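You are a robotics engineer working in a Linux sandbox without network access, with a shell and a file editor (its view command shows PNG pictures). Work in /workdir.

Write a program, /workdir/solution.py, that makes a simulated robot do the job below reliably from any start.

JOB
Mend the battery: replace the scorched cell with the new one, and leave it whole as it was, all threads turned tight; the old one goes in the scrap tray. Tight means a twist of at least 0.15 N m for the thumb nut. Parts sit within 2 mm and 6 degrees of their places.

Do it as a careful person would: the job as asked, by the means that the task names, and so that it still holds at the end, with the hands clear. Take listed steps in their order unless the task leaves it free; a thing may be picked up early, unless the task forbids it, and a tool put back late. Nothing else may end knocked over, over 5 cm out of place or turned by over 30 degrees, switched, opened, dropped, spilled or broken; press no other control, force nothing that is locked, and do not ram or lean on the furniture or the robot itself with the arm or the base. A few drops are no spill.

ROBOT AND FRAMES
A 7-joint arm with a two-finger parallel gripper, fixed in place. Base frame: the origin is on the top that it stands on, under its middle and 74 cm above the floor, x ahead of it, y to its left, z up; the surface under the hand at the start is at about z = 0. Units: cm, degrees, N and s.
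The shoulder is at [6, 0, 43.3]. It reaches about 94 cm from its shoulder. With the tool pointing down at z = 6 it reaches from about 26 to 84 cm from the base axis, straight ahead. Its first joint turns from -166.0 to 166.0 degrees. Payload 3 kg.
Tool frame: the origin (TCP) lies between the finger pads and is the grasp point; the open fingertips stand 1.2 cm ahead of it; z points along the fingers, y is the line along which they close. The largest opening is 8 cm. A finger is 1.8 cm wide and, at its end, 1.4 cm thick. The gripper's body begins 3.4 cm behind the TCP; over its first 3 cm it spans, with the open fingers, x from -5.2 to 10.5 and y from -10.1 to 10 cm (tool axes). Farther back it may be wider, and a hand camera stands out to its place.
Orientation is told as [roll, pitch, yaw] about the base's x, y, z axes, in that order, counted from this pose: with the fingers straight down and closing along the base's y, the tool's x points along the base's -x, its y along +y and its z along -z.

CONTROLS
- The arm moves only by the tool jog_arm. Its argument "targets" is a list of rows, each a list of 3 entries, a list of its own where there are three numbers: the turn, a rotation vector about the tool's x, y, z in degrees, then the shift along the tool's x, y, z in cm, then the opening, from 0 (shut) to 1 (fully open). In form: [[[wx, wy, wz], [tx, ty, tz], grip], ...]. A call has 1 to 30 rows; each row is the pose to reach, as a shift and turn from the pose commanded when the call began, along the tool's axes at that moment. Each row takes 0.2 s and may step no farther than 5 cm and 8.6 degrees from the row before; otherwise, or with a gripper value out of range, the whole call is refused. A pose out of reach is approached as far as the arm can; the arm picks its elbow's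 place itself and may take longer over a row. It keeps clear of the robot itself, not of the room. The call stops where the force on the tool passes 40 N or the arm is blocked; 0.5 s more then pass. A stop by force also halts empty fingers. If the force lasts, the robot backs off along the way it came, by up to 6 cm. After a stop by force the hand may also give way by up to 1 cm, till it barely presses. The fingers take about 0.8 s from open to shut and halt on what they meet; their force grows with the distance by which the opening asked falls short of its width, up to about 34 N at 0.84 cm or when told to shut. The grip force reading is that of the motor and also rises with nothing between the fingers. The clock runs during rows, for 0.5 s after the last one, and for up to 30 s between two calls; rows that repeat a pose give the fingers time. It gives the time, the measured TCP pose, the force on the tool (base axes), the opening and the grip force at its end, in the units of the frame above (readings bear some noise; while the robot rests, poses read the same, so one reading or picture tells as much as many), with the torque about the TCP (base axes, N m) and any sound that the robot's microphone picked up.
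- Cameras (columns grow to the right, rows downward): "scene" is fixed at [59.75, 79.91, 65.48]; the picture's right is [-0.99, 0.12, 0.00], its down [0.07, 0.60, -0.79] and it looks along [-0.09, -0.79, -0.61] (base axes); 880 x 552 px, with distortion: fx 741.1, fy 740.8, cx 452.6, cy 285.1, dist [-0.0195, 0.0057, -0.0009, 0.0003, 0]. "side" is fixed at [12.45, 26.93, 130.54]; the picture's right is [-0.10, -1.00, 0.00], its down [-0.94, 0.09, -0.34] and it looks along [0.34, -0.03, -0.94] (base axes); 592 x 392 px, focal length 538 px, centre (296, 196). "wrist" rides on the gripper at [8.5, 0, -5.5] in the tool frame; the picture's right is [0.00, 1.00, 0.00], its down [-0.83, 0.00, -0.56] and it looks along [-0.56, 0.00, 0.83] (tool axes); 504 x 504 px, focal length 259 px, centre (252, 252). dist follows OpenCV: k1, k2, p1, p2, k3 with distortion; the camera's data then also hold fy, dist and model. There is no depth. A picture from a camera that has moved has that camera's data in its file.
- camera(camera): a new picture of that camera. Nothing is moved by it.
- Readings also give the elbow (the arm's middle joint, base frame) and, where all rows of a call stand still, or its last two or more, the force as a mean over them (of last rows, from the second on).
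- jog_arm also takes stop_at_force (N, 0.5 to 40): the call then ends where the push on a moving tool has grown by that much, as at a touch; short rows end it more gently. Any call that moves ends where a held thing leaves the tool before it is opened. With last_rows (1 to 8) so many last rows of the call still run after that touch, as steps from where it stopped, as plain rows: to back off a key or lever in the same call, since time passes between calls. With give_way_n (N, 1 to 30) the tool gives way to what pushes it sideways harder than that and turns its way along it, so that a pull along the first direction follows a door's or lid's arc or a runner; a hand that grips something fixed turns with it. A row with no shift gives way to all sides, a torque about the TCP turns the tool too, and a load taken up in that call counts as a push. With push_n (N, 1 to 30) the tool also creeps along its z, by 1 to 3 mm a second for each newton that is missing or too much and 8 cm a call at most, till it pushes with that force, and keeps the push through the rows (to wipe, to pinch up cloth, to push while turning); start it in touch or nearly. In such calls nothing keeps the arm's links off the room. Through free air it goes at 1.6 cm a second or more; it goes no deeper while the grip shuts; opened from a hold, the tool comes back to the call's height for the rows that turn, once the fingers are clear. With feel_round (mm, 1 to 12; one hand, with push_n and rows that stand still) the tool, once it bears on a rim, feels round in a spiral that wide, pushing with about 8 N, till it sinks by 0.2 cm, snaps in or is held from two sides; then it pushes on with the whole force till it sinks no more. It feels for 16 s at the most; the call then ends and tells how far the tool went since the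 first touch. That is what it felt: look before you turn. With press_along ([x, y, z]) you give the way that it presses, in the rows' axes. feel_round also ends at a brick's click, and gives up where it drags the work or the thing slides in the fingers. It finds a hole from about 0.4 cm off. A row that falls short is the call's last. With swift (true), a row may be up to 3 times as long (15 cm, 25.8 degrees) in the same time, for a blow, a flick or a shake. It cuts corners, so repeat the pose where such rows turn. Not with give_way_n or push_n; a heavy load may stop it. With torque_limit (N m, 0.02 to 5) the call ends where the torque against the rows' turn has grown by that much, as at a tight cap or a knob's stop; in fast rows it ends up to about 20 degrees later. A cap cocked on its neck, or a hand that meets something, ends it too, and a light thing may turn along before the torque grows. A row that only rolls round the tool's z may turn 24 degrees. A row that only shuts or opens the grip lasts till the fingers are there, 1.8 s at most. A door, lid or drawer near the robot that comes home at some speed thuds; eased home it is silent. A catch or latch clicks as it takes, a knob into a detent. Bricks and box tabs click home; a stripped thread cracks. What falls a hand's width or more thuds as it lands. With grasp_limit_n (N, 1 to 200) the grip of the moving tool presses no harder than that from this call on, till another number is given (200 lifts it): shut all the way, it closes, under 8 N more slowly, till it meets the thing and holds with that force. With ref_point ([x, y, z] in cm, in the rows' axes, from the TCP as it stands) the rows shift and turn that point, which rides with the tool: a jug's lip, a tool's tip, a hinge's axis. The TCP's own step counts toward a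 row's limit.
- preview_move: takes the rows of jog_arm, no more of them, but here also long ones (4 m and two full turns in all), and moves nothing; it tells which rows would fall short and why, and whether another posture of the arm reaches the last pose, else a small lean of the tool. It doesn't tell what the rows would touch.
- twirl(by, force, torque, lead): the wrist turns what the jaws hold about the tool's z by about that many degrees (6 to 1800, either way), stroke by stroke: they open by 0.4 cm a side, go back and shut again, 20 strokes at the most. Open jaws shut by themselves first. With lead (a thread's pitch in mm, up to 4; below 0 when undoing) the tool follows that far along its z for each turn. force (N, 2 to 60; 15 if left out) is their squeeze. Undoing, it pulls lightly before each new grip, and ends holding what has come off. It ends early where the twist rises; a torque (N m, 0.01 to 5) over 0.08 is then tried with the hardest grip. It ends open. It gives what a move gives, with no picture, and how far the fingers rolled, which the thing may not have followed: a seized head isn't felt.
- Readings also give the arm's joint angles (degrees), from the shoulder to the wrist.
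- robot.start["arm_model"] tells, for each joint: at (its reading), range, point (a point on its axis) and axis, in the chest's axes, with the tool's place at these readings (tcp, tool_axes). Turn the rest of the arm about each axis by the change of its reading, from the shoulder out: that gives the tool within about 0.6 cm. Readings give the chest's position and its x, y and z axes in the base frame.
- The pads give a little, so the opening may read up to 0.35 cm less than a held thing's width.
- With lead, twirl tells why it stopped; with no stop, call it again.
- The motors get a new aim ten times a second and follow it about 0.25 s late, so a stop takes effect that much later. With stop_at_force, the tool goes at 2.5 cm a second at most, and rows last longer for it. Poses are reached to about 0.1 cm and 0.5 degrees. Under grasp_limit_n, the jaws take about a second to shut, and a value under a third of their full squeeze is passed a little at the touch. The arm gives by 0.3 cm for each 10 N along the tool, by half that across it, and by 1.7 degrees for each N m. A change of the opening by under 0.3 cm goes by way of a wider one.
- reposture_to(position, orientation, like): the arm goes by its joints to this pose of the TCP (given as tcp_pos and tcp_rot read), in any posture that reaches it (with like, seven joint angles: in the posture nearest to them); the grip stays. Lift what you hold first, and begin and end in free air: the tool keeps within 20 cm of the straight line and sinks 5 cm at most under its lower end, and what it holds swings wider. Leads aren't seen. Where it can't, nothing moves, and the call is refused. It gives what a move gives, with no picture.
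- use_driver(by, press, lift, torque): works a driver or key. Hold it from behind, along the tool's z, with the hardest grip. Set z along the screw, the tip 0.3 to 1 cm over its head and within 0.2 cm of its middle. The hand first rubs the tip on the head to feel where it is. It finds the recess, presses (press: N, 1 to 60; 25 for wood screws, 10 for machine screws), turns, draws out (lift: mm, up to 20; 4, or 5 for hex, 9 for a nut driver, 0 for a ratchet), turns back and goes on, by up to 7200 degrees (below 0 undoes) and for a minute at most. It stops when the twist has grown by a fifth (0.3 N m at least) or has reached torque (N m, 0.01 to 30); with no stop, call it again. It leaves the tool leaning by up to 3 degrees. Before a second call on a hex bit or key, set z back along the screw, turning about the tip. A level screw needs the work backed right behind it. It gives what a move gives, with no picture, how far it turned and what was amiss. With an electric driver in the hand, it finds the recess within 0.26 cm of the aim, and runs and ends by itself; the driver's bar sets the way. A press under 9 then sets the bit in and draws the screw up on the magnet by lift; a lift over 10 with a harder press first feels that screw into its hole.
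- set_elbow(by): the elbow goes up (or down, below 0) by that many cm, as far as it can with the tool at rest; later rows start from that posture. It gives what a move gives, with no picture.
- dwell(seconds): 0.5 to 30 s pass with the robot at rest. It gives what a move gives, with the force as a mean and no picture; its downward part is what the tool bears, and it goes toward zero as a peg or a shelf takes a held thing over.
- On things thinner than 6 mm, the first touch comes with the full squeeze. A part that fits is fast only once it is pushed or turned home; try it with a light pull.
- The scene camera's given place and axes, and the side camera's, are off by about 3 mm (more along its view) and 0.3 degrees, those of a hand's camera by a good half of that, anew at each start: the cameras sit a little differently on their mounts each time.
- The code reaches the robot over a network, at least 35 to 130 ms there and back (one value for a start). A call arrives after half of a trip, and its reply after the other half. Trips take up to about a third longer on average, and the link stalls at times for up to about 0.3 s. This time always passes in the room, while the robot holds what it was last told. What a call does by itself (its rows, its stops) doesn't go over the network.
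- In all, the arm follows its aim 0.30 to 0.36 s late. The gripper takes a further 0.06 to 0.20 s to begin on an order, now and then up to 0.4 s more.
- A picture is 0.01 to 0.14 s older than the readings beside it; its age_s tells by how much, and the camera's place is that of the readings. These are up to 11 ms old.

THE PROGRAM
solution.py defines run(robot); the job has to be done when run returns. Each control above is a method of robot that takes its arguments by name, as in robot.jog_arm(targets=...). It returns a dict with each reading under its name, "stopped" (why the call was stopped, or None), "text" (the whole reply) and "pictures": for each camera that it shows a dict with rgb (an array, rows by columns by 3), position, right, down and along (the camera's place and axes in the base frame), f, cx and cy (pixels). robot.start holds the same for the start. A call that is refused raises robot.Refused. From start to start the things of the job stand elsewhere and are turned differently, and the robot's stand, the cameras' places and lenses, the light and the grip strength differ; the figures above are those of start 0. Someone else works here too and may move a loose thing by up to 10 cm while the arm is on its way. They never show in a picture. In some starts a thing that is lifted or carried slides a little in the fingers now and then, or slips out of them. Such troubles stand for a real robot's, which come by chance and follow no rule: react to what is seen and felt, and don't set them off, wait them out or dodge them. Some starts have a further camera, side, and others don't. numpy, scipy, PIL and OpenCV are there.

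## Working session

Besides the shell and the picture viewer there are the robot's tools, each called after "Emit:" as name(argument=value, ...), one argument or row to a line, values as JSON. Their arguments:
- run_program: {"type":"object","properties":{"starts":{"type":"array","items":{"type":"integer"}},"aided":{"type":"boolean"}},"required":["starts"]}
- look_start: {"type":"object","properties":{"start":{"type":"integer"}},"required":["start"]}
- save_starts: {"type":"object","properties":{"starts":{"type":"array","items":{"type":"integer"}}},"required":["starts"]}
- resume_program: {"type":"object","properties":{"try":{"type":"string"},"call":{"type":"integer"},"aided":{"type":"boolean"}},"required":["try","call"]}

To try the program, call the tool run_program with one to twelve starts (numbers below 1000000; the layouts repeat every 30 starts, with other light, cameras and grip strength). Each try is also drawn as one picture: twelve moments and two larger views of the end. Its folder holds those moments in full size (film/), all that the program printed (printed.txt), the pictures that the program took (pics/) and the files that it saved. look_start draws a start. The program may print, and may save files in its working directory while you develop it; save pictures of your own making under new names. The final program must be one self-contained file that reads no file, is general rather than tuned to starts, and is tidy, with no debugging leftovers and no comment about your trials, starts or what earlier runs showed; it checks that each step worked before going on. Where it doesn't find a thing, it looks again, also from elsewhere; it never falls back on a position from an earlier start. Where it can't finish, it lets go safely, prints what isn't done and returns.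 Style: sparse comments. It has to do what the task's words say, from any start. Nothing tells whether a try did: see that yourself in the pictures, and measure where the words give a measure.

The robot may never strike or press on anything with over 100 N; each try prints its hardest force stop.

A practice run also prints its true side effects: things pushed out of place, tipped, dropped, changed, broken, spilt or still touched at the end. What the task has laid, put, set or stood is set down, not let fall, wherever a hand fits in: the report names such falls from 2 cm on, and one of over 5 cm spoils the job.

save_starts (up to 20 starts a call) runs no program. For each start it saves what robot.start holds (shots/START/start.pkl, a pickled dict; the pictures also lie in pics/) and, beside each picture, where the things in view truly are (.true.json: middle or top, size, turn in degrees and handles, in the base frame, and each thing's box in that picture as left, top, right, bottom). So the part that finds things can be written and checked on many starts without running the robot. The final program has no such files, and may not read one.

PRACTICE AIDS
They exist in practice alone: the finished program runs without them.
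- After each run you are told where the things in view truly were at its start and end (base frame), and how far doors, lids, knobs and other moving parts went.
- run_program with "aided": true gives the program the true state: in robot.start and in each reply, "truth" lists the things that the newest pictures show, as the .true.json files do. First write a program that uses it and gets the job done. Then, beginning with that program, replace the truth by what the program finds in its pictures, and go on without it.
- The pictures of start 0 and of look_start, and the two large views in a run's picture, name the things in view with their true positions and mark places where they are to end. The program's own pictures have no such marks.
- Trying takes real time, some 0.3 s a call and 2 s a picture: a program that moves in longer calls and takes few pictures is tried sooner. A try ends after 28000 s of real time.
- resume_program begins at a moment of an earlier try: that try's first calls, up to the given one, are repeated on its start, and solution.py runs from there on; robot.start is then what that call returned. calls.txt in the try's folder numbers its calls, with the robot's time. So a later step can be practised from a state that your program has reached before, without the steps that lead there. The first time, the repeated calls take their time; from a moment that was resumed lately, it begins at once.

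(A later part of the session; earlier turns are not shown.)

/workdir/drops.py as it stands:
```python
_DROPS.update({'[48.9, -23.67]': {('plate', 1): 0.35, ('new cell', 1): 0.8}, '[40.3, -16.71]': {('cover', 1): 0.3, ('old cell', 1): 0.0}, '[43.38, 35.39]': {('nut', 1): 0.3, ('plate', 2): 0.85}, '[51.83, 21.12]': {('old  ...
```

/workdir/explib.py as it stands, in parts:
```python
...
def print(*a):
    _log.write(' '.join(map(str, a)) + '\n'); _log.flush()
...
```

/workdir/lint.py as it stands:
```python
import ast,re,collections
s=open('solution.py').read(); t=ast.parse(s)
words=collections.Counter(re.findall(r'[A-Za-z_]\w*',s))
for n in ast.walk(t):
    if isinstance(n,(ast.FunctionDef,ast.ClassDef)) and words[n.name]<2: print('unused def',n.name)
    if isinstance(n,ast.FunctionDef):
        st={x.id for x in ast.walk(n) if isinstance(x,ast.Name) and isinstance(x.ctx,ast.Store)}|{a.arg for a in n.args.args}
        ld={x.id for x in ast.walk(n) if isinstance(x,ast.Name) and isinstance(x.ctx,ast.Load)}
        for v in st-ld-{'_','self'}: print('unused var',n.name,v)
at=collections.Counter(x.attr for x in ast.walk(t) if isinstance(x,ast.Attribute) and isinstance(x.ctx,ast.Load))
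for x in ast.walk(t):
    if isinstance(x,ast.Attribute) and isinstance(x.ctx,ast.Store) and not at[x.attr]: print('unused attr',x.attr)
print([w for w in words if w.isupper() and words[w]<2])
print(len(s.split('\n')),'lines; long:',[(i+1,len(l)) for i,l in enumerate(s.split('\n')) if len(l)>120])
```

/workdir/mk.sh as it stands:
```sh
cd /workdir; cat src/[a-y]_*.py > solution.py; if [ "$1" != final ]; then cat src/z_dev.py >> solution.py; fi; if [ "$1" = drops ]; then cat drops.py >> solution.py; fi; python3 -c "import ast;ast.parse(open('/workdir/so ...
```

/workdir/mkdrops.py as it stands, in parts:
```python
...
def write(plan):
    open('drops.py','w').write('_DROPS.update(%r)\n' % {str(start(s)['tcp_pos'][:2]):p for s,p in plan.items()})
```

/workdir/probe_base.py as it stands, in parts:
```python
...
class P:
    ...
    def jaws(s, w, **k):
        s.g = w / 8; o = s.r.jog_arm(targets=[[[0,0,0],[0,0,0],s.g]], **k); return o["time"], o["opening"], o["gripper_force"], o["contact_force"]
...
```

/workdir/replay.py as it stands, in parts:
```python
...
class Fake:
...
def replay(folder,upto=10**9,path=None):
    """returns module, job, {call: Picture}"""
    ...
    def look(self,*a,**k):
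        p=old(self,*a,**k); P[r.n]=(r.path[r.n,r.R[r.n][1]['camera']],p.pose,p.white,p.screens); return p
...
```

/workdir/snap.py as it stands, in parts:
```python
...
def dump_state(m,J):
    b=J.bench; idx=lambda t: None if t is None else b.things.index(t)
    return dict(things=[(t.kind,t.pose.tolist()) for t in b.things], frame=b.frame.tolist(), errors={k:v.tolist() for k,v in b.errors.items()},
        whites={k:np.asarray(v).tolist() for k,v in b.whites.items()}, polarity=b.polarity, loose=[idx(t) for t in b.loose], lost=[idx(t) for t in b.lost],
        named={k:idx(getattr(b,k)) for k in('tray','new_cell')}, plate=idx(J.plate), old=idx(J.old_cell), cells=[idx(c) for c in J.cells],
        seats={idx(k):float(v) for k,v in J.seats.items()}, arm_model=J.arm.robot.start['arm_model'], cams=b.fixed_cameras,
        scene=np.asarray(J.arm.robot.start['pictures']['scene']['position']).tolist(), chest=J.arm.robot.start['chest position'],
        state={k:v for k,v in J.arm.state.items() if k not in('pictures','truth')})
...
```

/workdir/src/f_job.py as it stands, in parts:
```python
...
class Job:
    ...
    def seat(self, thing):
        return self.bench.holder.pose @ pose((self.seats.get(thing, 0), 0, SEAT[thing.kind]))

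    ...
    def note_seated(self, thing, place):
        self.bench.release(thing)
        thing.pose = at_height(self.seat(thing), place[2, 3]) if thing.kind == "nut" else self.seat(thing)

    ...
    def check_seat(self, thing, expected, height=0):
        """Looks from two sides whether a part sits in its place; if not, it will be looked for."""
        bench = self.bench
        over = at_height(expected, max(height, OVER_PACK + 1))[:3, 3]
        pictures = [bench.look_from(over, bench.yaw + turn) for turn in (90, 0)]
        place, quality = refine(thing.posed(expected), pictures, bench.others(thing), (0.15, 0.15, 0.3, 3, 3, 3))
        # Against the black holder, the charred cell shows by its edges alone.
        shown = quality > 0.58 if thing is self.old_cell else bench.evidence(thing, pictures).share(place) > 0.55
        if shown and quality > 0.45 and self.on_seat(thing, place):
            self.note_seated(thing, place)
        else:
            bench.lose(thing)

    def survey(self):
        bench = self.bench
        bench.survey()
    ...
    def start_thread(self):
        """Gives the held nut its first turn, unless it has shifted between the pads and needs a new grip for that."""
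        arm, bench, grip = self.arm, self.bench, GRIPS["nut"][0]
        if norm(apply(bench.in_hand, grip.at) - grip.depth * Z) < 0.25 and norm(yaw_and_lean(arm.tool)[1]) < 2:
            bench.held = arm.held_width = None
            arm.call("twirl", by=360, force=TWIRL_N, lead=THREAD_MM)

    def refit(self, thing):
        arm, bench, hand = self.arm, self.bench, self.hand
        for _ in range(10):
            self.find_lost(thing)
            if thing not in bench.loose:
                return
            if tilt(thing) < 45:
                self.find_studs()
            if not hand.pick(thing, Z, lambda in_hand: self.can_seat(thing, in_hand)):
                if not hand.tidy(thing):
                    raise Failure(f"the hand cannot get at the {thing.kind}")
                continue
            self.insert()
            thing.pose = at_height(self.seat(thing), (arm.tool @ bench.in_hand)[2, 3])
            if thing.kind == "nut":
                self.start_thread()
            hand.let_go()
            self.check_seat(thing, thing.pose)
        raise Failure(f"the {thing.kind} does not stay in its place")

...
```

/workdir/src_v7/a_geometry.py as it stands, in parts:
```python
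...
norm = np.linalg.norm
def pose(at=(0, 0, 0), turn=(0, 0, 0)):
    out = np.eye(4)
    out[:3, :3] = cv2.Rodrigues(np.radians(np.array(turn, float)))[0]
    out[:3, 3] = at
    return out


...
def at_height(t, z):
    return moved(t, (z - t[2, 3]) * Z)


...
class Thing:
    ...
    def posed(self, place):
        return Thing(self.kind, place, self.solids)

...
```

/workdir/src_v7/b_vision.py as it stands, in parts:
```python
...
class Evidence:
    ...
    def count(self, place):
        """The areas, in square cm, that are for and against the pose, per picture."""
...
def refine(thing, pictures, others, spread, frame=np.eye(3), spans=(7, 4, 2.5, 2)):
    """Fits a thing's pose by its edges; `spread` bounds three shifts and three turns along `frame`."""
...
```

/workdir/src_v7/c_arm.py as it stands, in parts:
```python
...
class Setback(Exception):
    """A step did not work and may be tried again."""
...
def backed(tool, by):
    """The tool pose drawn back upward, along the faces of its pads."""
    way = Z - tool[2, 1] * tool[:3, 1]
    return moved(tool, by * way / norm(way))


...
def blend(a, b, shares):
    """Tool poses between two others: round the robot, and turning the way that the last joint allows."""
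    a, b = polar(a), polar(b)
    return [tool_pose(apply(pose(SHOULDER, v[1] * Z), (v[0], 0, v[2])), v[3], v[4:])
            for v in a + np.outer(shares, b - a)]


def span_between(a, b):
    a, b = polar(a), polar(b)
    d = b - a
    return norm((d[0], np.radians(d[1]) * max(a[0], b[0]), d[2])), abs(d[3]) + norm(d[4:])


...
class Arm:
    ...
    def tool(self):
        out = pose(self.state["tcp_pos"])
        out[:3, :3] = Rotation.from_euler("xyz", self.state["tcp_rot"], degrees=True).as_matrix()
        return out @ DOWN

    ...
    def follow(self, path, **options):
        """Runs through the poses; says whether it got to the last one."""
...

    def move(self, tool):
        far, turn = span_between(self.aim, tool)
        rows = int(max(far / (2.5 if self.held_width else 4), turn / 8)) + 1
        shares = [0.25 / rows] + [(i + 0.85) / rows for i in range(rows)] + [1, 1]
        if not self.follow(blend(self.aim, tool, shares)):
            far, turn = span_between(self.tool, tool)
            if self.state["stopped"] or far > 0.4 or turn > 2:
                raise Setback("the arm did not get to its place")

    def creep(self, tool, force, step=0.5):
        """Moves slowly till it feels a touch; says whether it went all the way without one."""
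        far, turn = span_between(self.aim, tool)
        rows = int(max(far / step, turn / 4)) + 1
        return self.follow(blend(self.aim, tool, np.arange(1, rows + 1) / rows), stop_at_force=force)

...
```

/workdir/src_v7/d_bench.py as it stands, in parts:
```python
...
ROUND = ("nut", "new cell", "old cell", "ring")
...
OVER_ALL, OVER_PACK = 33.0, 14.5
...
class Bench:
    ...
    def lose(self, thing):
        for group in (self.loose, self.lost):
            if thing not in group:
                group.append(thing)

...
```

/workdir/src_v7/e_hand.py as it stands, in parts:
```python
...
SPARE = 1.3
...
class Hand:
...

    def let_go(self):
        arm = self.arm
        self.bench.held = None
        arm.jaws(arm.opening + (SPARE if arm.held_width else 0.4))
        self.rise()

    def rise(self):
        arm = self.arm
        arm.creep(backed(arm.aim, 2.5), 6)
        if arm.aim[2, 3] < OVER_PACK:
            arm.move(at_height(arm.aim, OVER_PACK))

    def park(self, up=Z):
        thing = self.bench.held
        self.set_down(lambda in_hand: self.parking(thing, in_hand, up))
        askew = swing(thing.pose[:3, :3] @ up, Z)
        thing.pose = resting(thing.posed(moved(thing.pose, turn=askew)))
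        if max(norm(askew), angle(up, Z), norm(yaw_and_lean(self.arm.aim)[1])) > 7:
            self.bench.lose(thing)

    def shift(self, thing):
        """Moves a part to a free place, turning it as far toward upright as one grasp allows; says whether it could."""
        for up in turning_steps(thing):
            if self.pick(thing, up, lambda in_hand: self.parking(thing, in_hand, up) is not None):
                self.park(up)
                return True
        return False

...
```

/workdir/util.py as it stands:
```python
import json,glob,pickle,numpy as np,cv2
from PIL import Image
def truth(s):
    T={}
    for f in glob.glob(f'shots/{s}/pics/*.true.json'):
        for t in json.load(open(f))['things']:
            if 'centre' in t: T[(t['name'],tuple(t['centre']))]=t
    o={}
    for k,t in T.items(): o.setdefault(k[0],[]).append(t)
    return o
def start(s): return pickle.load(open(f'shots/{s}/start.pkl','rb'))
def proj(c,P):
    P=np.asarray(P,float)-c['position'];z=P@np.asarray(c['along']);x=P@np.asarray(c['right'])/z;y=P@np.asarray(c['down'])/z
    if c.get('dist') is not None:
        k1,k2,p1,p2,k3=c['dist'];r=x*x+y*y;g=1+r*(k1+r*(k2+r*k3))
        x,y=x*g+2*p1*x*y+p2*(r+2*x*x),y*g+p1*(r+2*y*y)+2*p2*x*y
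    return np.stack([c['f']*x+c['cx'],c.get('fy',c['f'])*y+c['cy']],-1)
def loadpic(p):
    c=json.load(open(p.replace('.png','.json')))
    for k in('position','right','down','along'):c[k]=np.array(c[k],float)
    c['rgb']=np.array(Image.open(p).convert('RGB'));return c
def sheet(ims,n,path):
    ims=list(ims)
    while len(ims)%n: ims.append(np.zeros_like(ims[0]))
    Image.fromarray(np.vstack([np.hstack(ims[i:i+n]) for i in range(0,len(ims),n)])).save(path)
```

```bash
cd /workdir && python3 - <<'EOF'
import glob
def rep(old,new):
    hits=[p for p in glob.glob('src/[a-y]_*.py') if old in open(p).read()]
    assert len(hits)==1,(hits,old)
    s=open(hits[0]).read(); assert s.count(old)==1
    open(hits[0],'w').write(s.replace(old,new))
rep('''    def move(self, tool):
        far, turn = span_between(self.aim, tool)
''','''    def move(self, tool):
        """Moves through free air, and goes back if it ends up pressing on something."""
        start, (far, turn) = self.aim, span_between(self.aim, tool)
''')
rep('''        if not self.follow(blend(self.aim, tool, shares)):
            far, turn = span_between(self.tool, tool)
            if self.state["stopped"] or far > 0.4 or turn > 2:
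                raise Setback("the arm did not get to its place")
''','''        if not self.follow(blend(start, tool, shares)):
            far, turn = span_between(self.tool, tool)
            if self.state["stopped"] or far > 0.4 or turn > 2:
                raise Setback("the arm did not get to its place")
        if norm(self.state["contact_force"]) > 10 or norm(self.state["wrist_torque"]) > 1:
            self.follow(blend(self.aim, start, shares))
            raise Setback("the hand met something on its way")
''')
rep('''    def let_go(self):
        arm = self.arm
        self.bench.held = None
        arm.jaws(arm.opening + (SPARE if arm.held_width else 0.4))
        self.rise()
''','''    def let_go(self):
        arm, bench = self.arm, self.bench
        thing, bench.held = bench.held, None
        arm.jaws(arm.opening + (SPARE if arm.held_width else 0.4))
        if thing and thing.kind not in ROUND:
            self.rock_free(thing)
        self.rise()

    def rock_free(self, thing):
        """A flat face can cling to an open pad: rocks the hand till the part stays behind as the hand rises."""
        arm, bench = self.arm, self.bench
        low, others = arm.aim, bench.others(thing)

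        def shows_at(tool, picture):
            return max(refine(thing.posed(tool @ pose(side * SPARE / 2 * Y) @ bench.in_hand), [picture], others,
                              (0.05, 0.05, 0.05, 0.5, 0.5, 0.5), spans=(7, 4, 2.5, 2))[1] for side in (-1, 0, 1))

        for roll in (3.5, 6, 9):
            arm.creep(min((low @ pose(turn=side * roll * Y) for side in (1, -1)), key=lambda tool: tool[2, 2]), 6)
            arm.creep(backed(low, 0.8), 6)
            view = bench.look()
            if shows_at(arm.tool, view) < max(0.55, shows_at(low, view) + 0.1):
                return
            arm.creep(low, 3)
        bench.lose(thing)
        raise Setback("it clings to a finger")
''')
rep('''        bench = self.bench
        over = at_height(expected, max(height, OVER_PACK + 1))[:3, 3]
''','''        bench = self.bench
        bench.lose(thing)
        over = at_height(expected, max(height, OVER_PACK + 1))[:3, 3]
''')
rep('''            self.note_seated(thing, place)
        else:
            bench.lose(thing)
''','''            self.note_seated(thing, place)
''')
rep('''        """Looks from two sides whether a part sits in its place; if not, it will be looked for."""''',
    '''        """Looks from two sides whether a part sits in its place; till that is seen, it counts as lost."""''')
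rep('''            if thing.kind == "nut":
                self.start_thread()
''','''            bench.lose(thing)
            if thing.kind == "nut":
                self.start_thread()
''')
EOF
cat snap.py; cat mkres.py; cat replay.py | head -50; grep -n -A22 "^def refine" src/*.py | cut -d- -f3- | cut -c1-140
```

```text
"""snapshots of a replayed job that can be loaded into any version of the program"""
from replay import *
import pickle
def dump_state(m,J):
    b=J.bench; idx=lambda t: None if t is None else b.things.index(t)
    return dict(things=[(t.kind,t.pose.tolist()) for t in b.things], frame=b.frame.tolist(), errors={k:v.tolist() for k,v in b.errors.items()},
        whites={k:np.asarray(v).tolist() for k,v in b.whites.items()}, polarity=b.polarity, loose=[idx(t) for t in b.loose], lost=[idx(t) for t in b.lost],
        named={k:idx(getattr(b,k)) for k in('tray','new_cell')}, plate=idx(J.plate), old=idx(J.old_cell), cells=[idx(c) for c in J.cells],
        seats={idx(k):float(v) for k,v in J.seats.items()}, arm_model=J.arm.robot.start['arm_model'], cams=b.fixed_cameras,
        scene=np.asarray(J.arm.robot.start['pictures']['scene']['position']).tolist(), chest=J.arm.robot.start['chest position'],
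        state={k:v for k,v in J.arm.state.items() if k not in('pictures','truth')})
def take(folder,upto,name,npics=40):
    m,J,P=replay(folder,upto); pics={}
    for k in sorted(P)[-npics:]:
        f,po,w,sc=dict.__getitem__(P,k); pics[k]=(f,po,w,[(t.kind,t.pose,[tuple(s) for s in t.solids]) for t in sc])
    os.makedirs('snaps',exist_ok=True); pickle.dump((dump_state(m,J),pics),open(f'snaps/{name}.pkl','wb'))
def load(m,name):
    S,pics=pickle.load(open(f'snaps/{name}.pkl','rb'))
    r=types.SimpleNamespace(start=dict(S['state']),Refused=Exception); J=m._restore(r,S)
    def P(k):
        f,po,w,sc=pics[k]; p=m.Picture(loadpic(f),[m.Thing(a,b,[m.Solid(*s) for s in c]) for a,b,c in sc]); p.pose=po; p.white=w; return p
    P.keys=sorted(pics); return J,P
if __name__=='__main__':
    for a in sys.argv[1:]:
        f,u,n=a.split(':'); take('runs/'+f,int(u),n)
import sys,pickle,subprocess,json,numpy as np
subprocess.run(['bash','mk.sh'])
S=pickle.load(open(f'snaps/{sys.argv[1]}.pkl','rb'))[0]; S.pop('state')
open('solution.py','a').write('_S = _json.loads(%r)\n'%json.dumps(S,default=lambda v:np.asarray(v).tolist())+'''
def toss(J, t, x, y, z, lean, yaw=0):
    b, h, a = J.bench, J.hand, J.arm
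    log('!! TOSS', t.kind); b.find_lost()
    if not h.pick(t, t.pose[2, :3]): log('!! no pick for toss'); return
    b.travel(tool_pose(b.spot(x, y * b.front, z), b.yaw + yaw, lean)); t.pose = a.tool @ b.in_hand
    b.held = None; a.jaws(a.opening + 1); b.lose(t); a.call('dwell', seconds=2)
def attempt(J, f):
    try: J.persist(f)
    except Failure: J.hand.give_up()
def run(robot):
    with suppress(_Cap): _test(robot)
def _test(robot):
    J = _restore(_Proxy(robot), _S); b = J.bench
'''+''.join('    '+l+'\n' for l in sys.stdin.read().split('\n')))
import json,glob,os,sys,numpy as np,cv2,types
from util import *
class Stop(BaseException): pass
class Fake:
    class Refused(Exception): pass
    def __init__(s,folder,upto=10**9):
        s.R=[json.loads(l) for l in open(folder+'/replies.txt')]; s.upto=upto
        s.files={c:sorted(glob.glob(f'{folder}/pics/*_{c}.png'),key=lambda p:int(os.path.basename(p).split('_')[0])) for c in('wrist','scene','side')}
        s.idx={c:0 for c in s.files}; s.n=0; s.path={}; s.start=s.reply(0)
    def reply(s,i):
        d=dict(s.R[i][2]); d['pictures']={}
        for c,(pos,age,chk) in d.pop('pics').items():
            for j in range(s.idx[c],len(s.files[c])):
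                p=loadpic(s.files[c][j])
                if int(p['rgb'].astype(np.int64).sum())==chk: s.idx[c]=j; break
            else: raise RuntimeError(f'no picture for call {i} {c}')
            p['position']=np.array(pos); d['pictures'][c]=p; s.path[i,c]=s.files[c][j]
        return d
    def __getattr__(s,name):
        def f(**k):
            s.n+=1
            if s.n>s.upto or s.n>=len(s.R): raise Stop()
            if s.R[s.n][0]!=name or (name=='camera' and s.R[s.n][1]!=k): print('DIVERGED at',s.n,name,s.R[s.n][0]); raise Stop()
            return s.reply(s.n)
        return f
def module(path='solution.py'):
    os.environ['DEVLOG']='/tmp/replay_log.txt'; os.environ['DEVJ']='/dev/null'
    m=types.ModuleType('sol'); exec(compile(open(path).read(),path,'exec'),m.__dict__); return m
def replay(folder,upto=10**9,path=None):
    """returns module, job, {call: Picture}"""
    m=module(path or folder+'/solution.py'); r=Fake(folder,upto); J=[]
    class Lazy(dict):
        def __getitem__(d,k):
            f,po,w,sc=dict.__getitem__(d,k); p=m.Picture(loadpic(f),sc); p.pose=po; p.white=w; return p
    P=Lazy()
    old=m.Bench.look
    def look(self,*a,**k):
        p=old(self,*a,**k); P[r.n]=(r.path[r.n,r.R[r.n][1]['camera']],p.pose,p.white,p.screens); return p
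    m.Bench.look=look
    oi=m.Job.__init__
    def init(self,*a): J.append(self); oi(self,*a)
    m.Job.__init__=init
    try: m.run(r)
    except Stop: pass
    return m,J[0],P
def draw(p,things,votes=None,size=None):
    im=np.clip(p.rgb,0,255).astype(np.uint8).copy()
    if votes is not None:
        im[votes>0]=(im[votes>0]*0.3+np.array([255,0,255])*0.7).astype(np.uint8); im[votes==0]//=2
    for t in things:
src/b_vision.py:334:def refine(thing, pictures, others, spread, frame=np.eye(3), spans=(7, 4, 2.5, 2)):
    """Fits a thing's pose by its edges; `spread` bounds three shifts and three turns along `frame`."""
    def place(x):
        return moved(thing.pose, frame @ x[:3], frame @ x[3:])

    x, quality = fit_edges(pictures, lambda x: ([thing.posed(place(x))], np.eye(4)), spread, others, spans)
    return place(x), quality


def white_ring(cell, pictures, end=1):
    """How plainly an end of a cell shows a white ring round a steel button: from -1 (not at all) to 1."""
    points = apply(cell.pose, np.vstack([circle(12) * 0.15, circle(12) * 0.6]) + 3.25 * end * Z)
    votes = []
    for picture in pictures:
        facing = np.cos(np.radians(angle(end * cell.pose[:3, 2], picture.eye - points[0])))
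        if facing > 0.3 and picture.scale(points[0]) > 10 and picture.shows(points, [], 0).mean() > 0.8:
            tint = sample(picture.tint, picture.project(points)[None])[0]
            warmth = tint[:, 0] - tint[:, 1]
            votes.append(np.clip((np.percentile(warmth[12:], 70) - np.median(warmth[:12]) - 0.03) / 0.03, -1, 1))
    return np.mean(votes or [0])



src/z_dev.py:50:def refine(thing, *a, **k):
    p, q = _refine(thing, *a, **k); log('   . refine', _d(thing.posed(p)), 'd', p[:3, 3] - thing.at, 'q %.2f' % q); return p, q
_after(Bench, 'survey', lambda s, r: '; '.join(_d(t) for t in s.things) + str({c: (e[:3, 3], turn_of(e)) for c, e in s.errors.items()}))
_after(Bench, 'recheck', lambda s, r, *a: ('CHANGED ' + '; '.join(_d(t) for t in s.loose) + ' lost ' + str([t.kind for t in s.lost])) if r e
_after(Bench, 'search', lambda s, r, t: 'FOUND ' + _d(t))
def _ih(s, r, *a):
    new = bool(a) or abs(apply(s._last - s.bench.in_hand, skin(s.bench.held.kind))).max() > 0.2
    if new: s._last = s.bench.in_hand
    return f"{'' if a else 'SLID '}{_d(s.bench.held)} in hand {s.bench.in_hand[:3, 3]} {swing(-Z, s.bench.in_hand[:3, 2])}" if new else None
_after(Hand, 'check_load', _ih); _after(Hand, 'take', _ih)
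_after(Job, 'check_seat', lambda s, r, t, *a: ('NOTSEATED ' if t in s.bench.loose else 'seated ') + _d(t))
_wr = white_ring
def white_ring(*a):
    v = _wr(*a); log('   . white_ring', a[2:], v); return v
def _init(self, *a):
    Exception.__init__(self, *a); log('   !!', type(self).__name__, *a)
Setback.__init__ = Failure.__init__ = _init
_JOB = []; _DROPS = {}; _count = {}
_after(Job, '__init__', lambda s, r, *a: _JOB.append(s))
def _provoke(s, name, k):
    b = _JOB[-1].bench
    if name != 'jog_arm' or not b.held or not b.arm.held_width or len(k) > 1 or norm((b.arm.tool[:3, :3] @ k['targets'][-1][1])[:2]) < 3: re
    key = b.held.kind; _count[key] = _count.get(key, 0) + 1
```

```bash
cd /workdir && sed -i 's/(0.05, 0.05, 0.05, 0.5, 0.5, 0.5), spans=(7, 4, 2.5, 2))\[1\]/(0.05, 0.05, 0.05, 0.5, 0.5, 0.5))[1]/' src/e_*.py && python3 - <<'EOF'
from snap import *
m,J,P=replay('runs/036_start29016',338)
pickle.dump((dump_state(m,J),{}),open('snaps/cling.pkl','wb'))
open('ih.txt','w').write(repr(J.bench.in_hand.tolist()))
print(J.bench.held.kind,J.bench.in_hand[:3,3])
EOF
python3 mkres.py cling <<EOF
a = J.arm; b.held = b.cover; b.in_hand = np.array($(cat ih.txt)); a.held_width = a.opening; a.grip = 0.0
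b.cover.pose = at_height(J.seat(b.cover), (a.tool @ b.in_hand)[2, 3]); b.lose(b.cover)
real = a.creep; skipped = []
a.creep = lambda *x: real(*x) if skipped else skipped.append(1)
J.hand.let_go()
J.check_seat(b.cover, b.cover.pose)
EOF
```

```text
cover [-0.05  0.03  2.38]
```

Emit:
resume_program(
  try="036_start29016",
  call=339,
)

```text
start 29016: the program ran to its end; ended at 832 s after 14 calls; force stops 0; side effects: none; picture: runs/044_start29016/film.png
truly, at the start (base frame, cm): new cell middle [61.1, 34.4, 4.7], turned -6.0 degrees; pack cover middle [59.8, 25.1, 7.0], turned -135.0 degrees; thumb nut middle [64.1, 29.5, 11.0], turned -135.0 degrees; thumb nut middle [55.4, 20.7, 11.0], turned -135.0 degrees; pack scrap top [52.5, 12.7, 1.8], turned 138.0 degrees; cell holder middle [59.8, 25.1, 6.3], turned -135.0 degrees; scrap tray middle [52.5, 12.7, 2.7], turned 138.0 degrees; grey work board middle [59.8, 25.1, 1.4], turned -135.0 degrees
truly, at the end (base frame, cm): contact plate middle [59.7, 25.1, 9.0], turned -135.0 degrees; pack cover middle [59.7, 25.2, 7.0], turned -135.0 degrees; thumb nut middle [73.0, 26.0, 2.1], turned 123.0 degrees; thumb nut middle [47.0, 20.8, 2.1], turned -56.0 degrees; cell holder middle [59.7, 25.1, 6.3], turned -135.0 degrees; grey work board middle [59.7, 25.1, 1.4], turned -135.0 degrees; scrap tray middle [52.5, 12.7, 2.7], turned 138.0 degrees; leaflet middle [79.5, 5.3, 13.3], turned -135.0 degrees
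```

```bash
cd /workdir && cp final_033.py solution.py; sed -e 's/  */ /g' runs/044*/log.txt | cut -c1-150
```

```text
1 _test/let_go/jaws jog_a t 814.5 [59.71, 25.14, 9.43] [-0.7, 0.1, 45.1] op 5.0 Fz -0.2 j [8, -14, 25] 
2 _test/let_go/rock_free/creep jog_a t 815.5 [59.66, 25.14, 10.14] [-0.7, 0.1, 45.1] op 5.0 Fz -1.3 j [8, -13, 26] 
3 _test/let_go/rock_free/look wrist
 . refine cover [60.09 24.74 7.83] yaw 44.8 up [ 0.03 -0.02 1. ] d [-0.06 0.03 0.07] q 0.90
 . refine cover [59.7 25.16 7.76] yaw 44.8 up [0. 0.01 1. ] d [ 0.01 -0.01 0.01] q 0.20
 . refine cover [59.24 25.62 7.75] yaw 44.9 up [0. 0.01 1. ] d [ 0.01 -0.01 0. ] q 0.14
 . refine cover [60.11 24.83 7.15] yaw 44.9 up [-0.01 0.02 1. ] d [-0.1 0.14 0.09] q 0.54
 . refine cover [59.81 25.16 7.07] yaw 45.0 up [0. 0. 1.] d [0.06 0.01 0.01] q 0.17
 . refine cover [59.35 25.62 7.05] yaw 45.1 up [0. 0.01 1. ] d [0.06 0.01 0. ] q 0.13
4 _test/let_go/rock_free/creep jog_a t 817.0 [59.61, 25.07, 9.38] [-0.7, 0.0, 45.1] op 5.0 Fz 0.5 j [8, -14, 25] 
5 _test/let_go/rock_free/creep jog_a t 818.0 [59.72, 25.16, 9.39] [-0.6, -5.8, 45.5] op 5.01 Fz -0.2 j [9, -14, 16] 
6 _test/let_go/rock_free/creep jog_a t 819.1 [59.59, 25.09, 10.17] [-0.7, 0.2, 45.4] op 5.01 Fz 0.4 j [8, -14, 26] 
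7 _test/let_go/rock_free/look wrist
 . refine cover [60.01 24.7 7.78] yaw 44.7 up [-0.01 -0. 1. ] d [-0.07 0.04 -0.01] q 0.22
 . refine cover [59.54 25.23 7.67] yaw 45.5 up [-0.02 0. 1. ] d [-0.07 0.11 -0.12] q 0.48
 . refine cover [59.17 25.53 7.77] yaw 45.4 up [-0.01 -0.01 1. ] d [ 0.02 -0.04 -0.01] q 0.19
 . refine cover [60.18 24.69 7.05] yaw 44.7 up [-0. 0. 1.] d [-0.03 -0. -0.01] q 0.23
 . refine cover [59.68 25.18 7.05] yaw 44.9 up [-0. 0. 1.] d [-0.07 0.03 -0.01] q 0.98
 . refine cover [59.31 25.56 7.04] yaw 45.2 up [-0. -0. 1.] d [ 0.02 -0.04 -0. ] q 0.19
8 _test/let_go/rise/creep jog_a t 821.3 [59.69, 25.09, 12.72] [-0.7, 0.2, 45.5] op 5.01 Fz -0.2 j [9, -13, 28] 
9 _test/let_go/rise/move jog_a t 822.8 [59.67, 25.08, 14.62] [-0.7, 0.2, 45.5] op 5.01 Fz -0.4 j [9, -12, 30] 
10 _test/check_seat/look_from/travel/move jog_a t 824.3 [59.58, 25.02, 15.47] [-0.7, 0.2, 45.5] op 5.01 Fz -0.3 j [10, -12, 30] 
11 _test/check_seat/look_from/travel/move jog_a t 828.0 [59.71, 25.07, 15.48] [-0.1, 0.1, 135.2] op 5.01 Fz 0.1 j [27, -30, 34] 
12 _test/check_seat/look_from/look wrist
13 _test/check_seat/look_from/travel/move jog_a t 831.8 [59.58, 25.03, 15.48] [0.0, 0.0, 45.2] op 5.01 Fz 0.0 j [10, -11, 30] 
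14 _test/check_seat/look_from/look wrist
 . refine cover [59.67 25.17 7.06] yaw 45.0 up [ 0. -0. 1.] d [-0.05 0.12 0.01] q 0.94
 # check_seat seated cover [59.72 25.05 7.05] yaw 45.2 up [ 0. -0. 1.] cpu 0.3
```

```bash
cd /workdir && bash mk.sh final && python3 lint.py && cp -r src src_v8 && bash mk.sh
```

```text
['INTER_LINEAR', 'BORDER_REPLICATE', 'MORPH_OPEN', 'CC_STAT_AREA', 'TCP']
1932 lines; long: []
```

Emit:
run_program(
  starts=[50011,51032,52053,53074,54095,55116,56137,57158,58179,59200,60221,61242],
)

```text
start 50011: the program ran to its end; ended at 1405 s after 514 calls; force stops 0; side effects: none; picture: runs/045_start50011/film.png
truly, at the start (base frame, cm): new cell middle [53.0, 30.5, 4.7], turned -14.0 degrees; pack cover middle [49.1, 14.5, 7.0], turned -135.0 degrees; thumb nut middle [53.5, 18.9, 11.0], turned -135.0 degrees; thumb nut middle [44.8, 10.1, 11.0], turned -135.0 degrees; pack scrap top [37.5, -4.2, 1.8], turned -135.0 degrees; scrap tray middle [37.5, -4.2, 2.7], turned -135.0 degrees; leaflet middle [68.5, -6.1, 13.3], turned -135.0 degrees; cell holder middle [49.1, 14.5, 6.3], turned -135.0 degrees; grey work board middle [49.1, 14.5, 1.4], turned -135.0 degrees
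truly, at the end (base frame, cm): battery cell middle [52.1, 17.5, 5.1], turned -135.0 degrees; battery cell middle [50.6, 16.0, 5.1], turned -135.0 degrees; new cell middle [49.1, 14.5, 5.1], turned -14.0 degrees; battery cell middle [47.6, 13.0, 5.1], turned -135.0 degrees; battery cell middle [46.1, 11.4, 5.1], turned -135.0 degrees; contact plate middle [49.0, 14.5, 9.0], turned -135.0 degrees; pack cover middle [49.2, 14.5, 7.0], turned -136.0 degrees; thumb nut middle [53.5, 18.8, 11.0], turned -84.0 degrees; thumb nut middle [44.7, 10.1, 11.0], turned -28.0 degrees; scorched cell middle [37.1, -4.2, 2.7], turned 164.0 degrees; pack scrap top [37.5, -4.2, 1.8], turned -135.0 degrees; cell holder middle [49.1, 14.5, 6.3], turned -135.0 degrees; grey work board middle [49.1, 14.5, 1.4], turned -135.0 degrees; leaflet middle [68.5, -6.1, 13.3], turned -135.0 degrees; scrap tray middle [37.5, -4.2, 2.7], turned -135.0 degrees
The battery is mended.

start 51032: the program ran to its end; ended at 1379 s after 484 calls; force stops 0; side effects: none; picture: runs/045_start51032/film.png
truly, at the start (base frame, cm): new cell middle [71.6, 32.6, 4.7], turned -15.0 degrees; pack cover middle [59.8, 18.0, 7.0], turned -135.0 degrees; thumb nut middle [64.1, 22.4, 11.0], turned -135.0 degrees; thumb nut middle [55.4, 13.6, 11.0], turned -135.0 degrees; pack scrap top [48.1, -0.7, 1.8], turned -135.0 degrees; scrap tray middle [48.1, -0.7, 2.7], turned -135.0 degrees; cell holder middle [59.8, 18.0, 6.3], turned -135.0 degrees; grey work board middle [59.8, 18.0, 1.4], turned -135.0 degrees; leaflet middle [78.6, -3.4, 13.3], turned -134.0 degrees
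truly, at the end (base frame, cm): battery cell middle [62.8, 21.0, 5.1], turned -136.0 degrees; battery cell middle [61.2, 19.5, 5.1], turned -136.0 degrees; new cell middle [59.8, 18.0, 5.1], turned -16.0 degrees; battery cell middle [58.2, 16.5, 5.1], turned -135.0 degrees; battery cell middle [56.7, 15.0, 5.1], turned -135.0 degrees; contact plate middle [59.6, 18.0, 9.0], turned -135.0 degrees; pack cover middle [59.8, 18.0, 7.0], turned -135.0 degrees; thumb nut middle [64.1, 22.3, 11.0], turned 108.0 degrees; thumb nut middle [55.3, 13.6, 11.0], turned 0.0 degrees; scorched cell middle [48.0, -0.2, 2.7], turned 165.0 degrees; pack scrap top [48.1, -0.7, 1.8], turned -135.0 degrees; cell holder middle [59.7, 18.0, 6.3], turned -135.0 degrees; grey work board middle [59.7, 18.0, 1.4], turned -135.0 degrees; scrap tray middle [48.1, -0.7, 2.7], turned -135.0 degrees; leaflet middle [78.6, -3.4, 13.3], turned -134.0 degrees
The battery is mended.

start 52053: the program ran to its end; ended at 1509 s after 531 calls; force stops 0; side effects: none; picture: runs/045_start52053/film.png
truly, at the start (base frame, cm): new cell middle [65.3, 33.7, 4.7], turned 33.0 degrees; pack cover middle [59.7, 18.0, 7.0], turned -135.0 degrees; thumb nut middle [64.1, 22.4, 11.0], turned -135.0 degrees; thumb nut middle [55.4, 13.7, 11.0], turned -135.0 degrees; pack scrap top [47.7, 18.1, 1.8], turned -142.0 degrees
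truly, at the end (base frame, cm): pack cover middle [59.8, 18.1, 7.0], turned -135.0 degrees; thumb nut middle [64.1, 22.4, 11.0], turned 16.0 degrees; thumb nut middle [55.3, 13.7, 11.0], turned -84.0 degrees; scorched cell middle [48.3, 17.7, 2.7], turned -112.0 degrees; pack scrap top [47.6, 18.1, 1.8], turned -142.0 degrees; cell holder middle [59.7, 18.0, 6.3], turned -135.0 degrees; grey work board middle [59.7, 18.0, 1.4], turned -135.0 degrees; scrap tray middle [47.6, 18.1, 2.7], turned -142.0 degrees; leaflet middle [79.5, -1.7, 13.3], turned -135.0 degrees
The battery is mended.

start 53074: the program ran to its end; ended at 1533 s after 581 calls; force stops 0; side effects: none; picture: runs/045_start53074/film.png
truly, at the start (base frame, cm): new cell middle [50.3, 22.1, 4.7], turned -65.0 degrees; pack cover middle [56.2, 21.6, 7.0], turned -135.0 degrees; thumb nut middle [60.6, 26.0, 11.0], turned -135.0 degrees; thumb nut middle [51.8, 17.2, 11.0], turned -135.0 degrees; pack scrap top [44.4, 11.0, 1.8], turned 34.0 degrees; scrap tray middle [44.4, 11.0, 2.7], turned 34.0 degrees; leaflet middle [76.0, 1.8, 13.3], turned -135.0 degrees
truly, at the end (base frame, cm): battery cell middle [59.3, 24.5, 5.1], turned -136.0 degrees; battery cell middle [57.7, 23.1, 5.1], turned -136.0 degrees; new cell middle [56.2, 21.5, 5.1], turned 10.0 degrees; battery cell middle [54.6, 20.0, 5.1], turned -136.0 degrees; battery cell middle [53.1, 18.5, 5.1], turned -135.0 degrees; contact plate middle [56.2, 21.5, 9.0], turned -135.0 degrees; pack cover middle [56.3, 21.5, 7.0], turned -135.0 degrees; thumb nut middle [60.6, 25.9, 11.0], turned 48.0 degrees; thumb nut middle [51.8, 17.2, 11.0], turned -95.0 degrees; scorched cell middle [45.2, 10.7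, 2.7], turned 64.0 degrees; pack scrap top [44.4, 11.0, 1.8], turned 34.0 degrees; cell holder middle [56.2, 21.5, 6.3], turned -135.0 degrees; grey work board middle [56.2, 21.6, 1.4], turned -135.0 degrees; scrap tray middle [44.4, 11.0, 2.7], turned 34.0 degrees; leaflet middle [76.0, 1.8, 13.3], turned -135.0 degrees
The battery is mended.

start 54095: the program ran to its end; ended at 1423 s after 495 calls; force stops 0; side effects: none; picture: runs/045_start54095/film.png
truly, at the start (base frame, cm): new cell middle [74.8, 39.7, 4.7], turned -12.0 degrees; pack cover middle [56.2, 21.6, 7.0], turned -135.0 degrees; thumb nut middle [60.6, 26.0, 11.0], turned -135.0 degrees; thumb nut middle [51.8, 17.2, 11.0], turned -135.0 degrees; pack scrap top [44.5, 2.8, 1.8], turned -135.0 degrees
truly, at the end (base frame, cm): battery cell middle [59.2, 24.6, 5.1], turned -136.0 degrees; battery cell middle [57.7, 23.1, 5.1], turned -135.0 degrees; new cell middle [56.2, 21.5, 5.1], turned -12.0 degrees; battery cell middle [54.6, 20.0, 5.1], turned -136.0 degrees; battery cell middle [53.1, 18.5, 5.1], turned -136.0 degrees; contact plate middle [56.2, 21.5, 9.0], turned -136.0 degrees; pack cover middle [56.2, 21.6, 7.0], turned -136.0 degrees; thumb nut middle [60.6, 25.9, 11.0], turned -94.0 degrees; thumb nut middle [51.8, 17.2, 11.0], turned 5.0 degrees; scorched cell middle [43.7, 2.5, 2.7], turned 165.0 degrees; pack scrap top [44.5, 2.8, 1.8], turned -135.0 degrees; cell holder middle [56.2, 21.5, 6.3], turned -135.0 degrees; grey work board middle [56.2, 21.6, 1.4], turned -135.0 degrees; leaflet middle [76.0, 1.8, 13.3], turned -135.0 degrees; scrap tray middle [44.5, 2.8, 2.7], turned -135.0 degrees
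The battery is mended.

start 55116: the program ran to its end; ended at 1400 s after 495 calls; force stops 0; side effects: none; picture: runs/045_start55116/film.png
truly, at the start (base frame, cm): new cell middle [61.1, 34.4, 4.7], turned -5.0 degrees; pack cover middle [59.7, 25.1, 7.0], turned -135.0 degrees; thumb nut middle [64.1, 29.5, 11.0], turned -135.0 degrees; thumb nut middle [55.4, 20.7, 11.0], turned -135.0 degrees; pack scrap top [52.5, 12.7, 1.8], turned 138.0 degrees; scrap tray middle [52.5, 12.7, 2.7], turned 138.0 degrees; cell holder middle [59.7, 25.1, 6.3], turned -135.0 degrees; leaflet middle [79.5, 5.3, 13.3], turned -135.0 degrees; grey work board middle [59.7, 25.1, 1.4], turned -135.0 degrees
truly, at the end (base frame, cm): battery cell middle [62.8, 28.2, 5.1], turned -135.0 degrees; battery cell middle [61.3, 26.6, 5.1], turned -135.0 degrees; new cell middle [59.8, 25.1, 5.1], turned -36.0 degrees; battery cell middle [58.2, 23.6, 5.1], turned -135.0 degrees; battery cell middle [56.7, 22.1, 5.1], turned -135.0 degrees; contact plate middle [59.8, 25.1, 9.0], turned -135.0 degrees; pack cover middle [59.7, 25.0, 7.0], turned -136.0 degrees; thumb nut middle [64.2, 29.5, 11.0], turned 89.0 degrees; thumb nut middle [55.3, 20.8, 11.0], turned -93.0 degrees; scorched cell middle [51.8, 12.5, 2.7], turned -103.0 degrees; pack scrap top [52.5, 12.7, 1.8], turned 138.0 degrees; cell holder middle [59.8, 25.1, 6.3], turned -135.0 degrees; grey work board middle [59.7, 25.1, 1.4], turned -135.0 degrees; scrap tray middle [52.5, 12.7, 2.7], turned 138.0 degrees; leaflet middle [79.5, 5.3, 13.3], turned -135.0 degrees
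The battery is mended.

start 56137: the program ran to its end; ended at 1487 s after 536 calls; force stops 0; side effects: none; picture: runs/045_start56137/film.png
truly, at the start (base frame, cm): new cell middle [68.2, 41.9, 4.7], turned -147.0 degrees; pack cover middle [59.7, 25.1, 7.0], turned -135.0 degrees; thumb nut middle [64.1, 29.5, 11.0], turned -135.0 degrees; thumb nut middle [55.4, 20.7, 11.0], turned -135.0 degrees; pack scrap top [48.1, 6.4, 1.8], turned -135.0 degrees; cell holder middle [59.7, 25.1, 6.3], turned -135.0 degrees; grey work board middle [59.7, 25.1, 1.4], turned -135.0 degrees; scrap tray middle [48.1, 6.4, 2.7], turned -135.0 degrees
truly, at the end (base frame, cm): battery cell middle [62.8, 28.1, 5.1], turned -135.0 degrees; battery cell middle [61.2, 26.6, 5.1], turned -136.0 degrees; new cell middle [59.8, 25.1, 5.1], turned -147.0 degrees; battery cell middle [58.2, 23.6, 5.1], turned -136.0 degrees; battery cell middle [56.6, 22.1, 5.1], turned -135.0 degrees; contact plate middle [59.7, 25.0, 9.0], turned -135.0 degrees; pack cover middle [59.8, 25.1, 7.0], turned -136.0 degrees; thumb nut middle [64.1, 29.4, 11.0], turned 102.0 degrees; thumb nut middle [55.3, 20.7, 11.0], turned 5.0 degrees; scorched cell middle [47.1, 6.0, 2.7], turned 106.0 degrees; pack scrap top [48.1, 6.4, 1.8], turned -135.0 degrees; cell holder middle [59.7, 25.1, 6.3], turned -135.0 degrees; grey work board middle [59.7, 25.1, 1.4], turned -135.0 degrees; leaflet middle [79.0, 4.7, 13.3], turned -134.0 degrees; scrap tray middle [48.1, 6.4, 2.7], turned -135.0 degrees
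The battery is mended.

start 57158: the program ran to its end; ended at 1434 s after 514 calls; force stops 0; side effects: none; picture: runs/045_start57158/film.png
truly, at the start (base frame, cm): new cell middle [53.2, 7.5, 4.7], turned -109.0 degrees; pack cover middle [59.7, 18.0, 7.0], turned -135.0 degrees; thumb nut middle [64.1, 22.4, 11.0], turned -135.0 degrees; thumb nut middle [55.4, 13.7, 11.0], turned -135.0 degrees; pack scrap top [48.1, -0.7, 1.8], turned -135.0 degrees; cell holder middle [59.7, 18.0, 6.3], turned -135.0 degrees; grey work board middle [59.7, 18.0, 1.4], turned -135.0 degrees
truly, at the end (base frame, cm): battery cell middle [62.8, 21.0, 5.1], turned -136.0 degrees; battery cell middle [61.3, 19.5, 5.1], turned -136.0 degrees; new cell middle [59.8, 18.0, 5.1], turned -109.0 degrees; battery cell middle [58.2, 16.5, 5.1], turned -135.0 degrees; battery cell middle [56.7, 15.0, 5.1], turned -135.0 degrees; contact plate middle [59.7, 17.9, 9.0], turned -135.0 degrees; pack cover middle [59.8, 18.0, 7.0], turned -135.0 degrees; thumb nut middle [64.1, 22.4, 11.0], turned 81.0 degrees; thumb nut middle [55.3, 13.6, 11.0], turned -89.0 degrees; scorched cell middle [48.3, -0.2, 2.7], turned -14.0 degrees; pack scrap top [48.1, -0.7, 1.8], turned -135.0 degrees; cell holder middle [59.7, 18.0, 6.3], turned -135.0 degrees; grey work board middle [59.7, 18.0, 1.4], turned -135.0 degrees; leaflet middle [79.5, -1.7, 13.3], turned -135.0 degrees; scrap tray middle [48.1, -0.7, 2.7], turned -135.0 degrees
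The battery is mended.

start 58179: the program ran to its end; ended at 1415 s after 493 calls; force stops 0; side effects: none; picture: runs/045_start58179/film.png
truly, at the start (base frame, cm): new cell middle [75.2, 44.2, 4.7], turned -151.0 degrees; pack cover middle [56.2, 28.6, 7.0], turned -135.0 degrees; thumb nut middle [60.6, 33.0, 11.0], turned -135.0 degrees; thumb nut middle [51.8, 24.3, 11.0], turned -135.0 degrees; pack scrap top [44.5, 9.9, 1.8], turned -135.0 degrees; scrap tray middle [44.5, 9.9, 2.7], turned -135.0 degrees; cell holder middle [56.2, 28.6, 6.3], turned -135.0 degrees; leaflet middle [76.0, 8.9, 13.3], turned -135.0 degrees; grey work board middle [56.2, 28.6, 1.4], turned -135.0 degrees
truly, at the end (base frame, cm): battery cell middle [59.2, 31.6, 5.1], turned -135.0 degrees; battery cell middle [57.7, 30.1, 5.1], turned -135.0 degrees; new cell middle [56.2, 28.6, 5.1], turned -151.0 degrees; battery cell middle [54.6, 27.1, 5.1], turned -136.0 degrees; battery cell middle [53.1, 25.6, 5.1], turned -136.0 degrees; contact plate middle [56.1, 28.5, 9.0], turned -136.0 degrees; pack cover middle [56.3, 28.6, 7.0], turned -135.0 degrees; thumb nut middle [60.6, 33.0, 11.0], turned 84.0 degrees; thumb nut middle [51.8, 24.3, 11.0], turned 2.0 degrees; scorched cell middle [44.0, 9.4, 2.7], turned -76.0 degrees; pack scrap top [44.5, 9.9, 1.8], turned -135.0 degrees; cell holder middle [56.2, 28.6, 6.3], turned -135.0 degrees; grey work board middle [56.2, 28.6, 1.4], turned -135.0 degrees; leaflet middle [76.0, 8.9, 13.3], turned -135.0 degrees; scrap tray middle [44.5, 9.9, 2.7], turned -135.0 degrees
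The battery is mended.

start 59200: the program ran to its end; ended at 1385 s after 484 calls; force stops 0; side effects: none; picture: runs/045_start59200/film.png
truly, at the start (base frame, cm): new cell middle [78.2, 36.9, 4.7], turned -106.0 degrees; pack cover middle [59.8, 25.1, 7.0], turned -135.0 degrees; thumb nut middle [64.1, 29.5, 11.0], turned -135.0 degrees; thumb nut middle [55.4, 20.7, 11.0], turned -135.0 degrees; pack scrap top [62.3, 13.6, 1.8], turned 60.0 degrees; scrap tray middle [62.3, 13.6, 2.7], turned 60.0 degrees; cell holder middle [59.8, 25.1, 6.3], turned -135.0 degrees; grey work board middle [59.8, 25.1, 1.4], turned -135.0 degrees; leaflet middle [79.1, 3.9, 13.3], turned -136.0 degrees
truly, at the end (base frame, cm): battery cell middle [62.8, 28.1, 5.1], turned -136.0 degrees; battery cell middle [61.3, 26.6, 5.1], turned -136.0 degrees; new cell middle [59.7, 25.0, 5.1], turned -101.0 degrees; battery cell middle [58.2, 23.6, 5.1], turned -135.0 degrees; battery cell middle [56.6, 22.0, 5.1], turned -135.0 degrees; contact plate middle [59.7, 25.1, 9.0], turned -136.0 degrees; pack cover middle [59.8, 25.1, 7.0], turned -135.0 degrees; thumb nut middle [64.1, 29.4, 11.0], turned 91.0 degrees; thumb nut middle [55.3, 20.7, 11.0], turned 4.0 degrees; scorched cell middle [62.9, 11.3, 2.7], turned -2.0 degrees; pack scrap top [62.3, 13.6, 1.8], turned 60.0 degrees; cell holder middle [59.7, 25.1, 6.3], turned -135.0 degrees; grey work board middle [59.7, 25.1, 1.4], turned -135.0 degrees; scrap tray middle [62.3, 13.6, 2.7], turned 60.0 degrees; leaflet middle [79.1, 3.9, 13.3], turned -136.0 degrees
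The battery is mended.

start 60221: the program ran to its end; ended at 1409 s after 518 calls; force stops 0; side effects: none; picture: runs/045_start60221/film.png
truly, at the start (base frame, cm): new cell middle [67.2, 40.2, 4.7], turned 0.0 degrees; pack cover middle [56.2, 28.6, 7.0], turned -135.0 degrees; thumb nut middle [60.6, 33.0, 11.0], turned -135.0 degrees; thumb nut middle [51.8, 24.3, 11.0], turned -135.0 degrees; pack scrap top [44.5, 9.9, 1.8], turned -135.0 degrees; scrap tray middle [44.5, 9.9, 2.7], turned -135.0 degrees; cell holder middle [56.2, 28.6, 6.3], turned -135.0 degrees; grey work board middle [56.2, 28.6, 1.4], turned -135.0 degrees
truly, at the end (base frame, cm): contact plate middle [56.2, 28.6, 9.0], turned -135.0 degrees; pack cover middle [56.3, 28.5, 7.0], turned -135.0 degrees; thumb nut middle [60.6, 33.0, 11.0], turned 100.0 degrees; thumb nut middle [51.8, 24.2, 11.0], turned -2.0 degrees; scorched cell middle [43.2, 9.9, 2.7], turned 105.0 degrees; pack scrap top [44.5, 9.9, 1.8], turned -135.0 degrees; cell holder middle [56.2, 28.6, 6.3], turned -135.0 degrees; grey work board middle [56.2, 28.6, 1.4], turned -135.0 degrees; leaflet middle [74.9, 7.8, 13.3], turned -136.0 degrees; scrap tray middle [44.5, 9.9, 2.7], turned -135.0 degrees
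The battery is mended.

start 61242: the program ran to its end; ended at 1421 s after 491 calls; force stops 0; side effects: none; picture: runs/045_start61242/film.png
truly, at the start (base frame, cm): new cell middle [66.0, 41.9, 4.7], turned 92.0 degrees; pack cover middle [56.2, 28.6, 7.0], turned -135.0 degrees; thumb nut middle [60.6, 33.0, 11.0], turned -135.0 degrees; thumb nut middle [51.8, 24.3, 11.0], turned -135.0 degrees; pack scrap top [60.2, 18.3, 1.8], turned 55.0 degrees; scrap tray middle [60.2, 18.3, 2.7], turned 55.0 degrees; cell holder middle [56.2, 28.6, 6.3], turned -135.0 degrees; grey work board middle [56.2, 28.6, 1.4], turned -135.0 degrees; leaflet middle [76.0, 8.9, 13.3], turned -135.0 degrees
truly, at the end (base frame, cm): battery cell middle [59.3, 31.6, 5.1], turned -136.0 degrees; battery cell middle [57.7, 30.1, 5.1], turned -136.0 degrees; new cell middle [56.2, 28.6, 5.1], turned 91.0 degrees; battery cell middle [54.6, 27.1, 5.1], turned -135.0 degrees; battery cell middle [53.1, 25.6, 5.1], turned -136.0 degrees; contact plate middle [56.2, 28.5, 9.0], turned -135.0 degrees; pack cover middle [56.2, 28.7, 7.0], turned -135.0 degrees; thumb nut middle [60.6, 33.0, 11.0], turned 81.0 degrees; thumb nut middle [51.8, 24.3, 11.0], turned -7.0 degrees; scorched cell middle [60.2, 17.5, 2.7], turned -34.0 degrees; pack scrap top [60.2, 18.2, 1.8], turned 55.0 degrees; cell holder middle [56.2, 28.6, 6.3], turned -135.0 degrees; grey work board middle [56.2, 28.6, 1.4], turned -135.0 degrees; scrap tray middle [60.2, 18.2, 2.7], turned 55.0 degrees; leaflet middle [76.0, 8.9, 13.3], turned -135.0 degrees
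The battery is mended.
```

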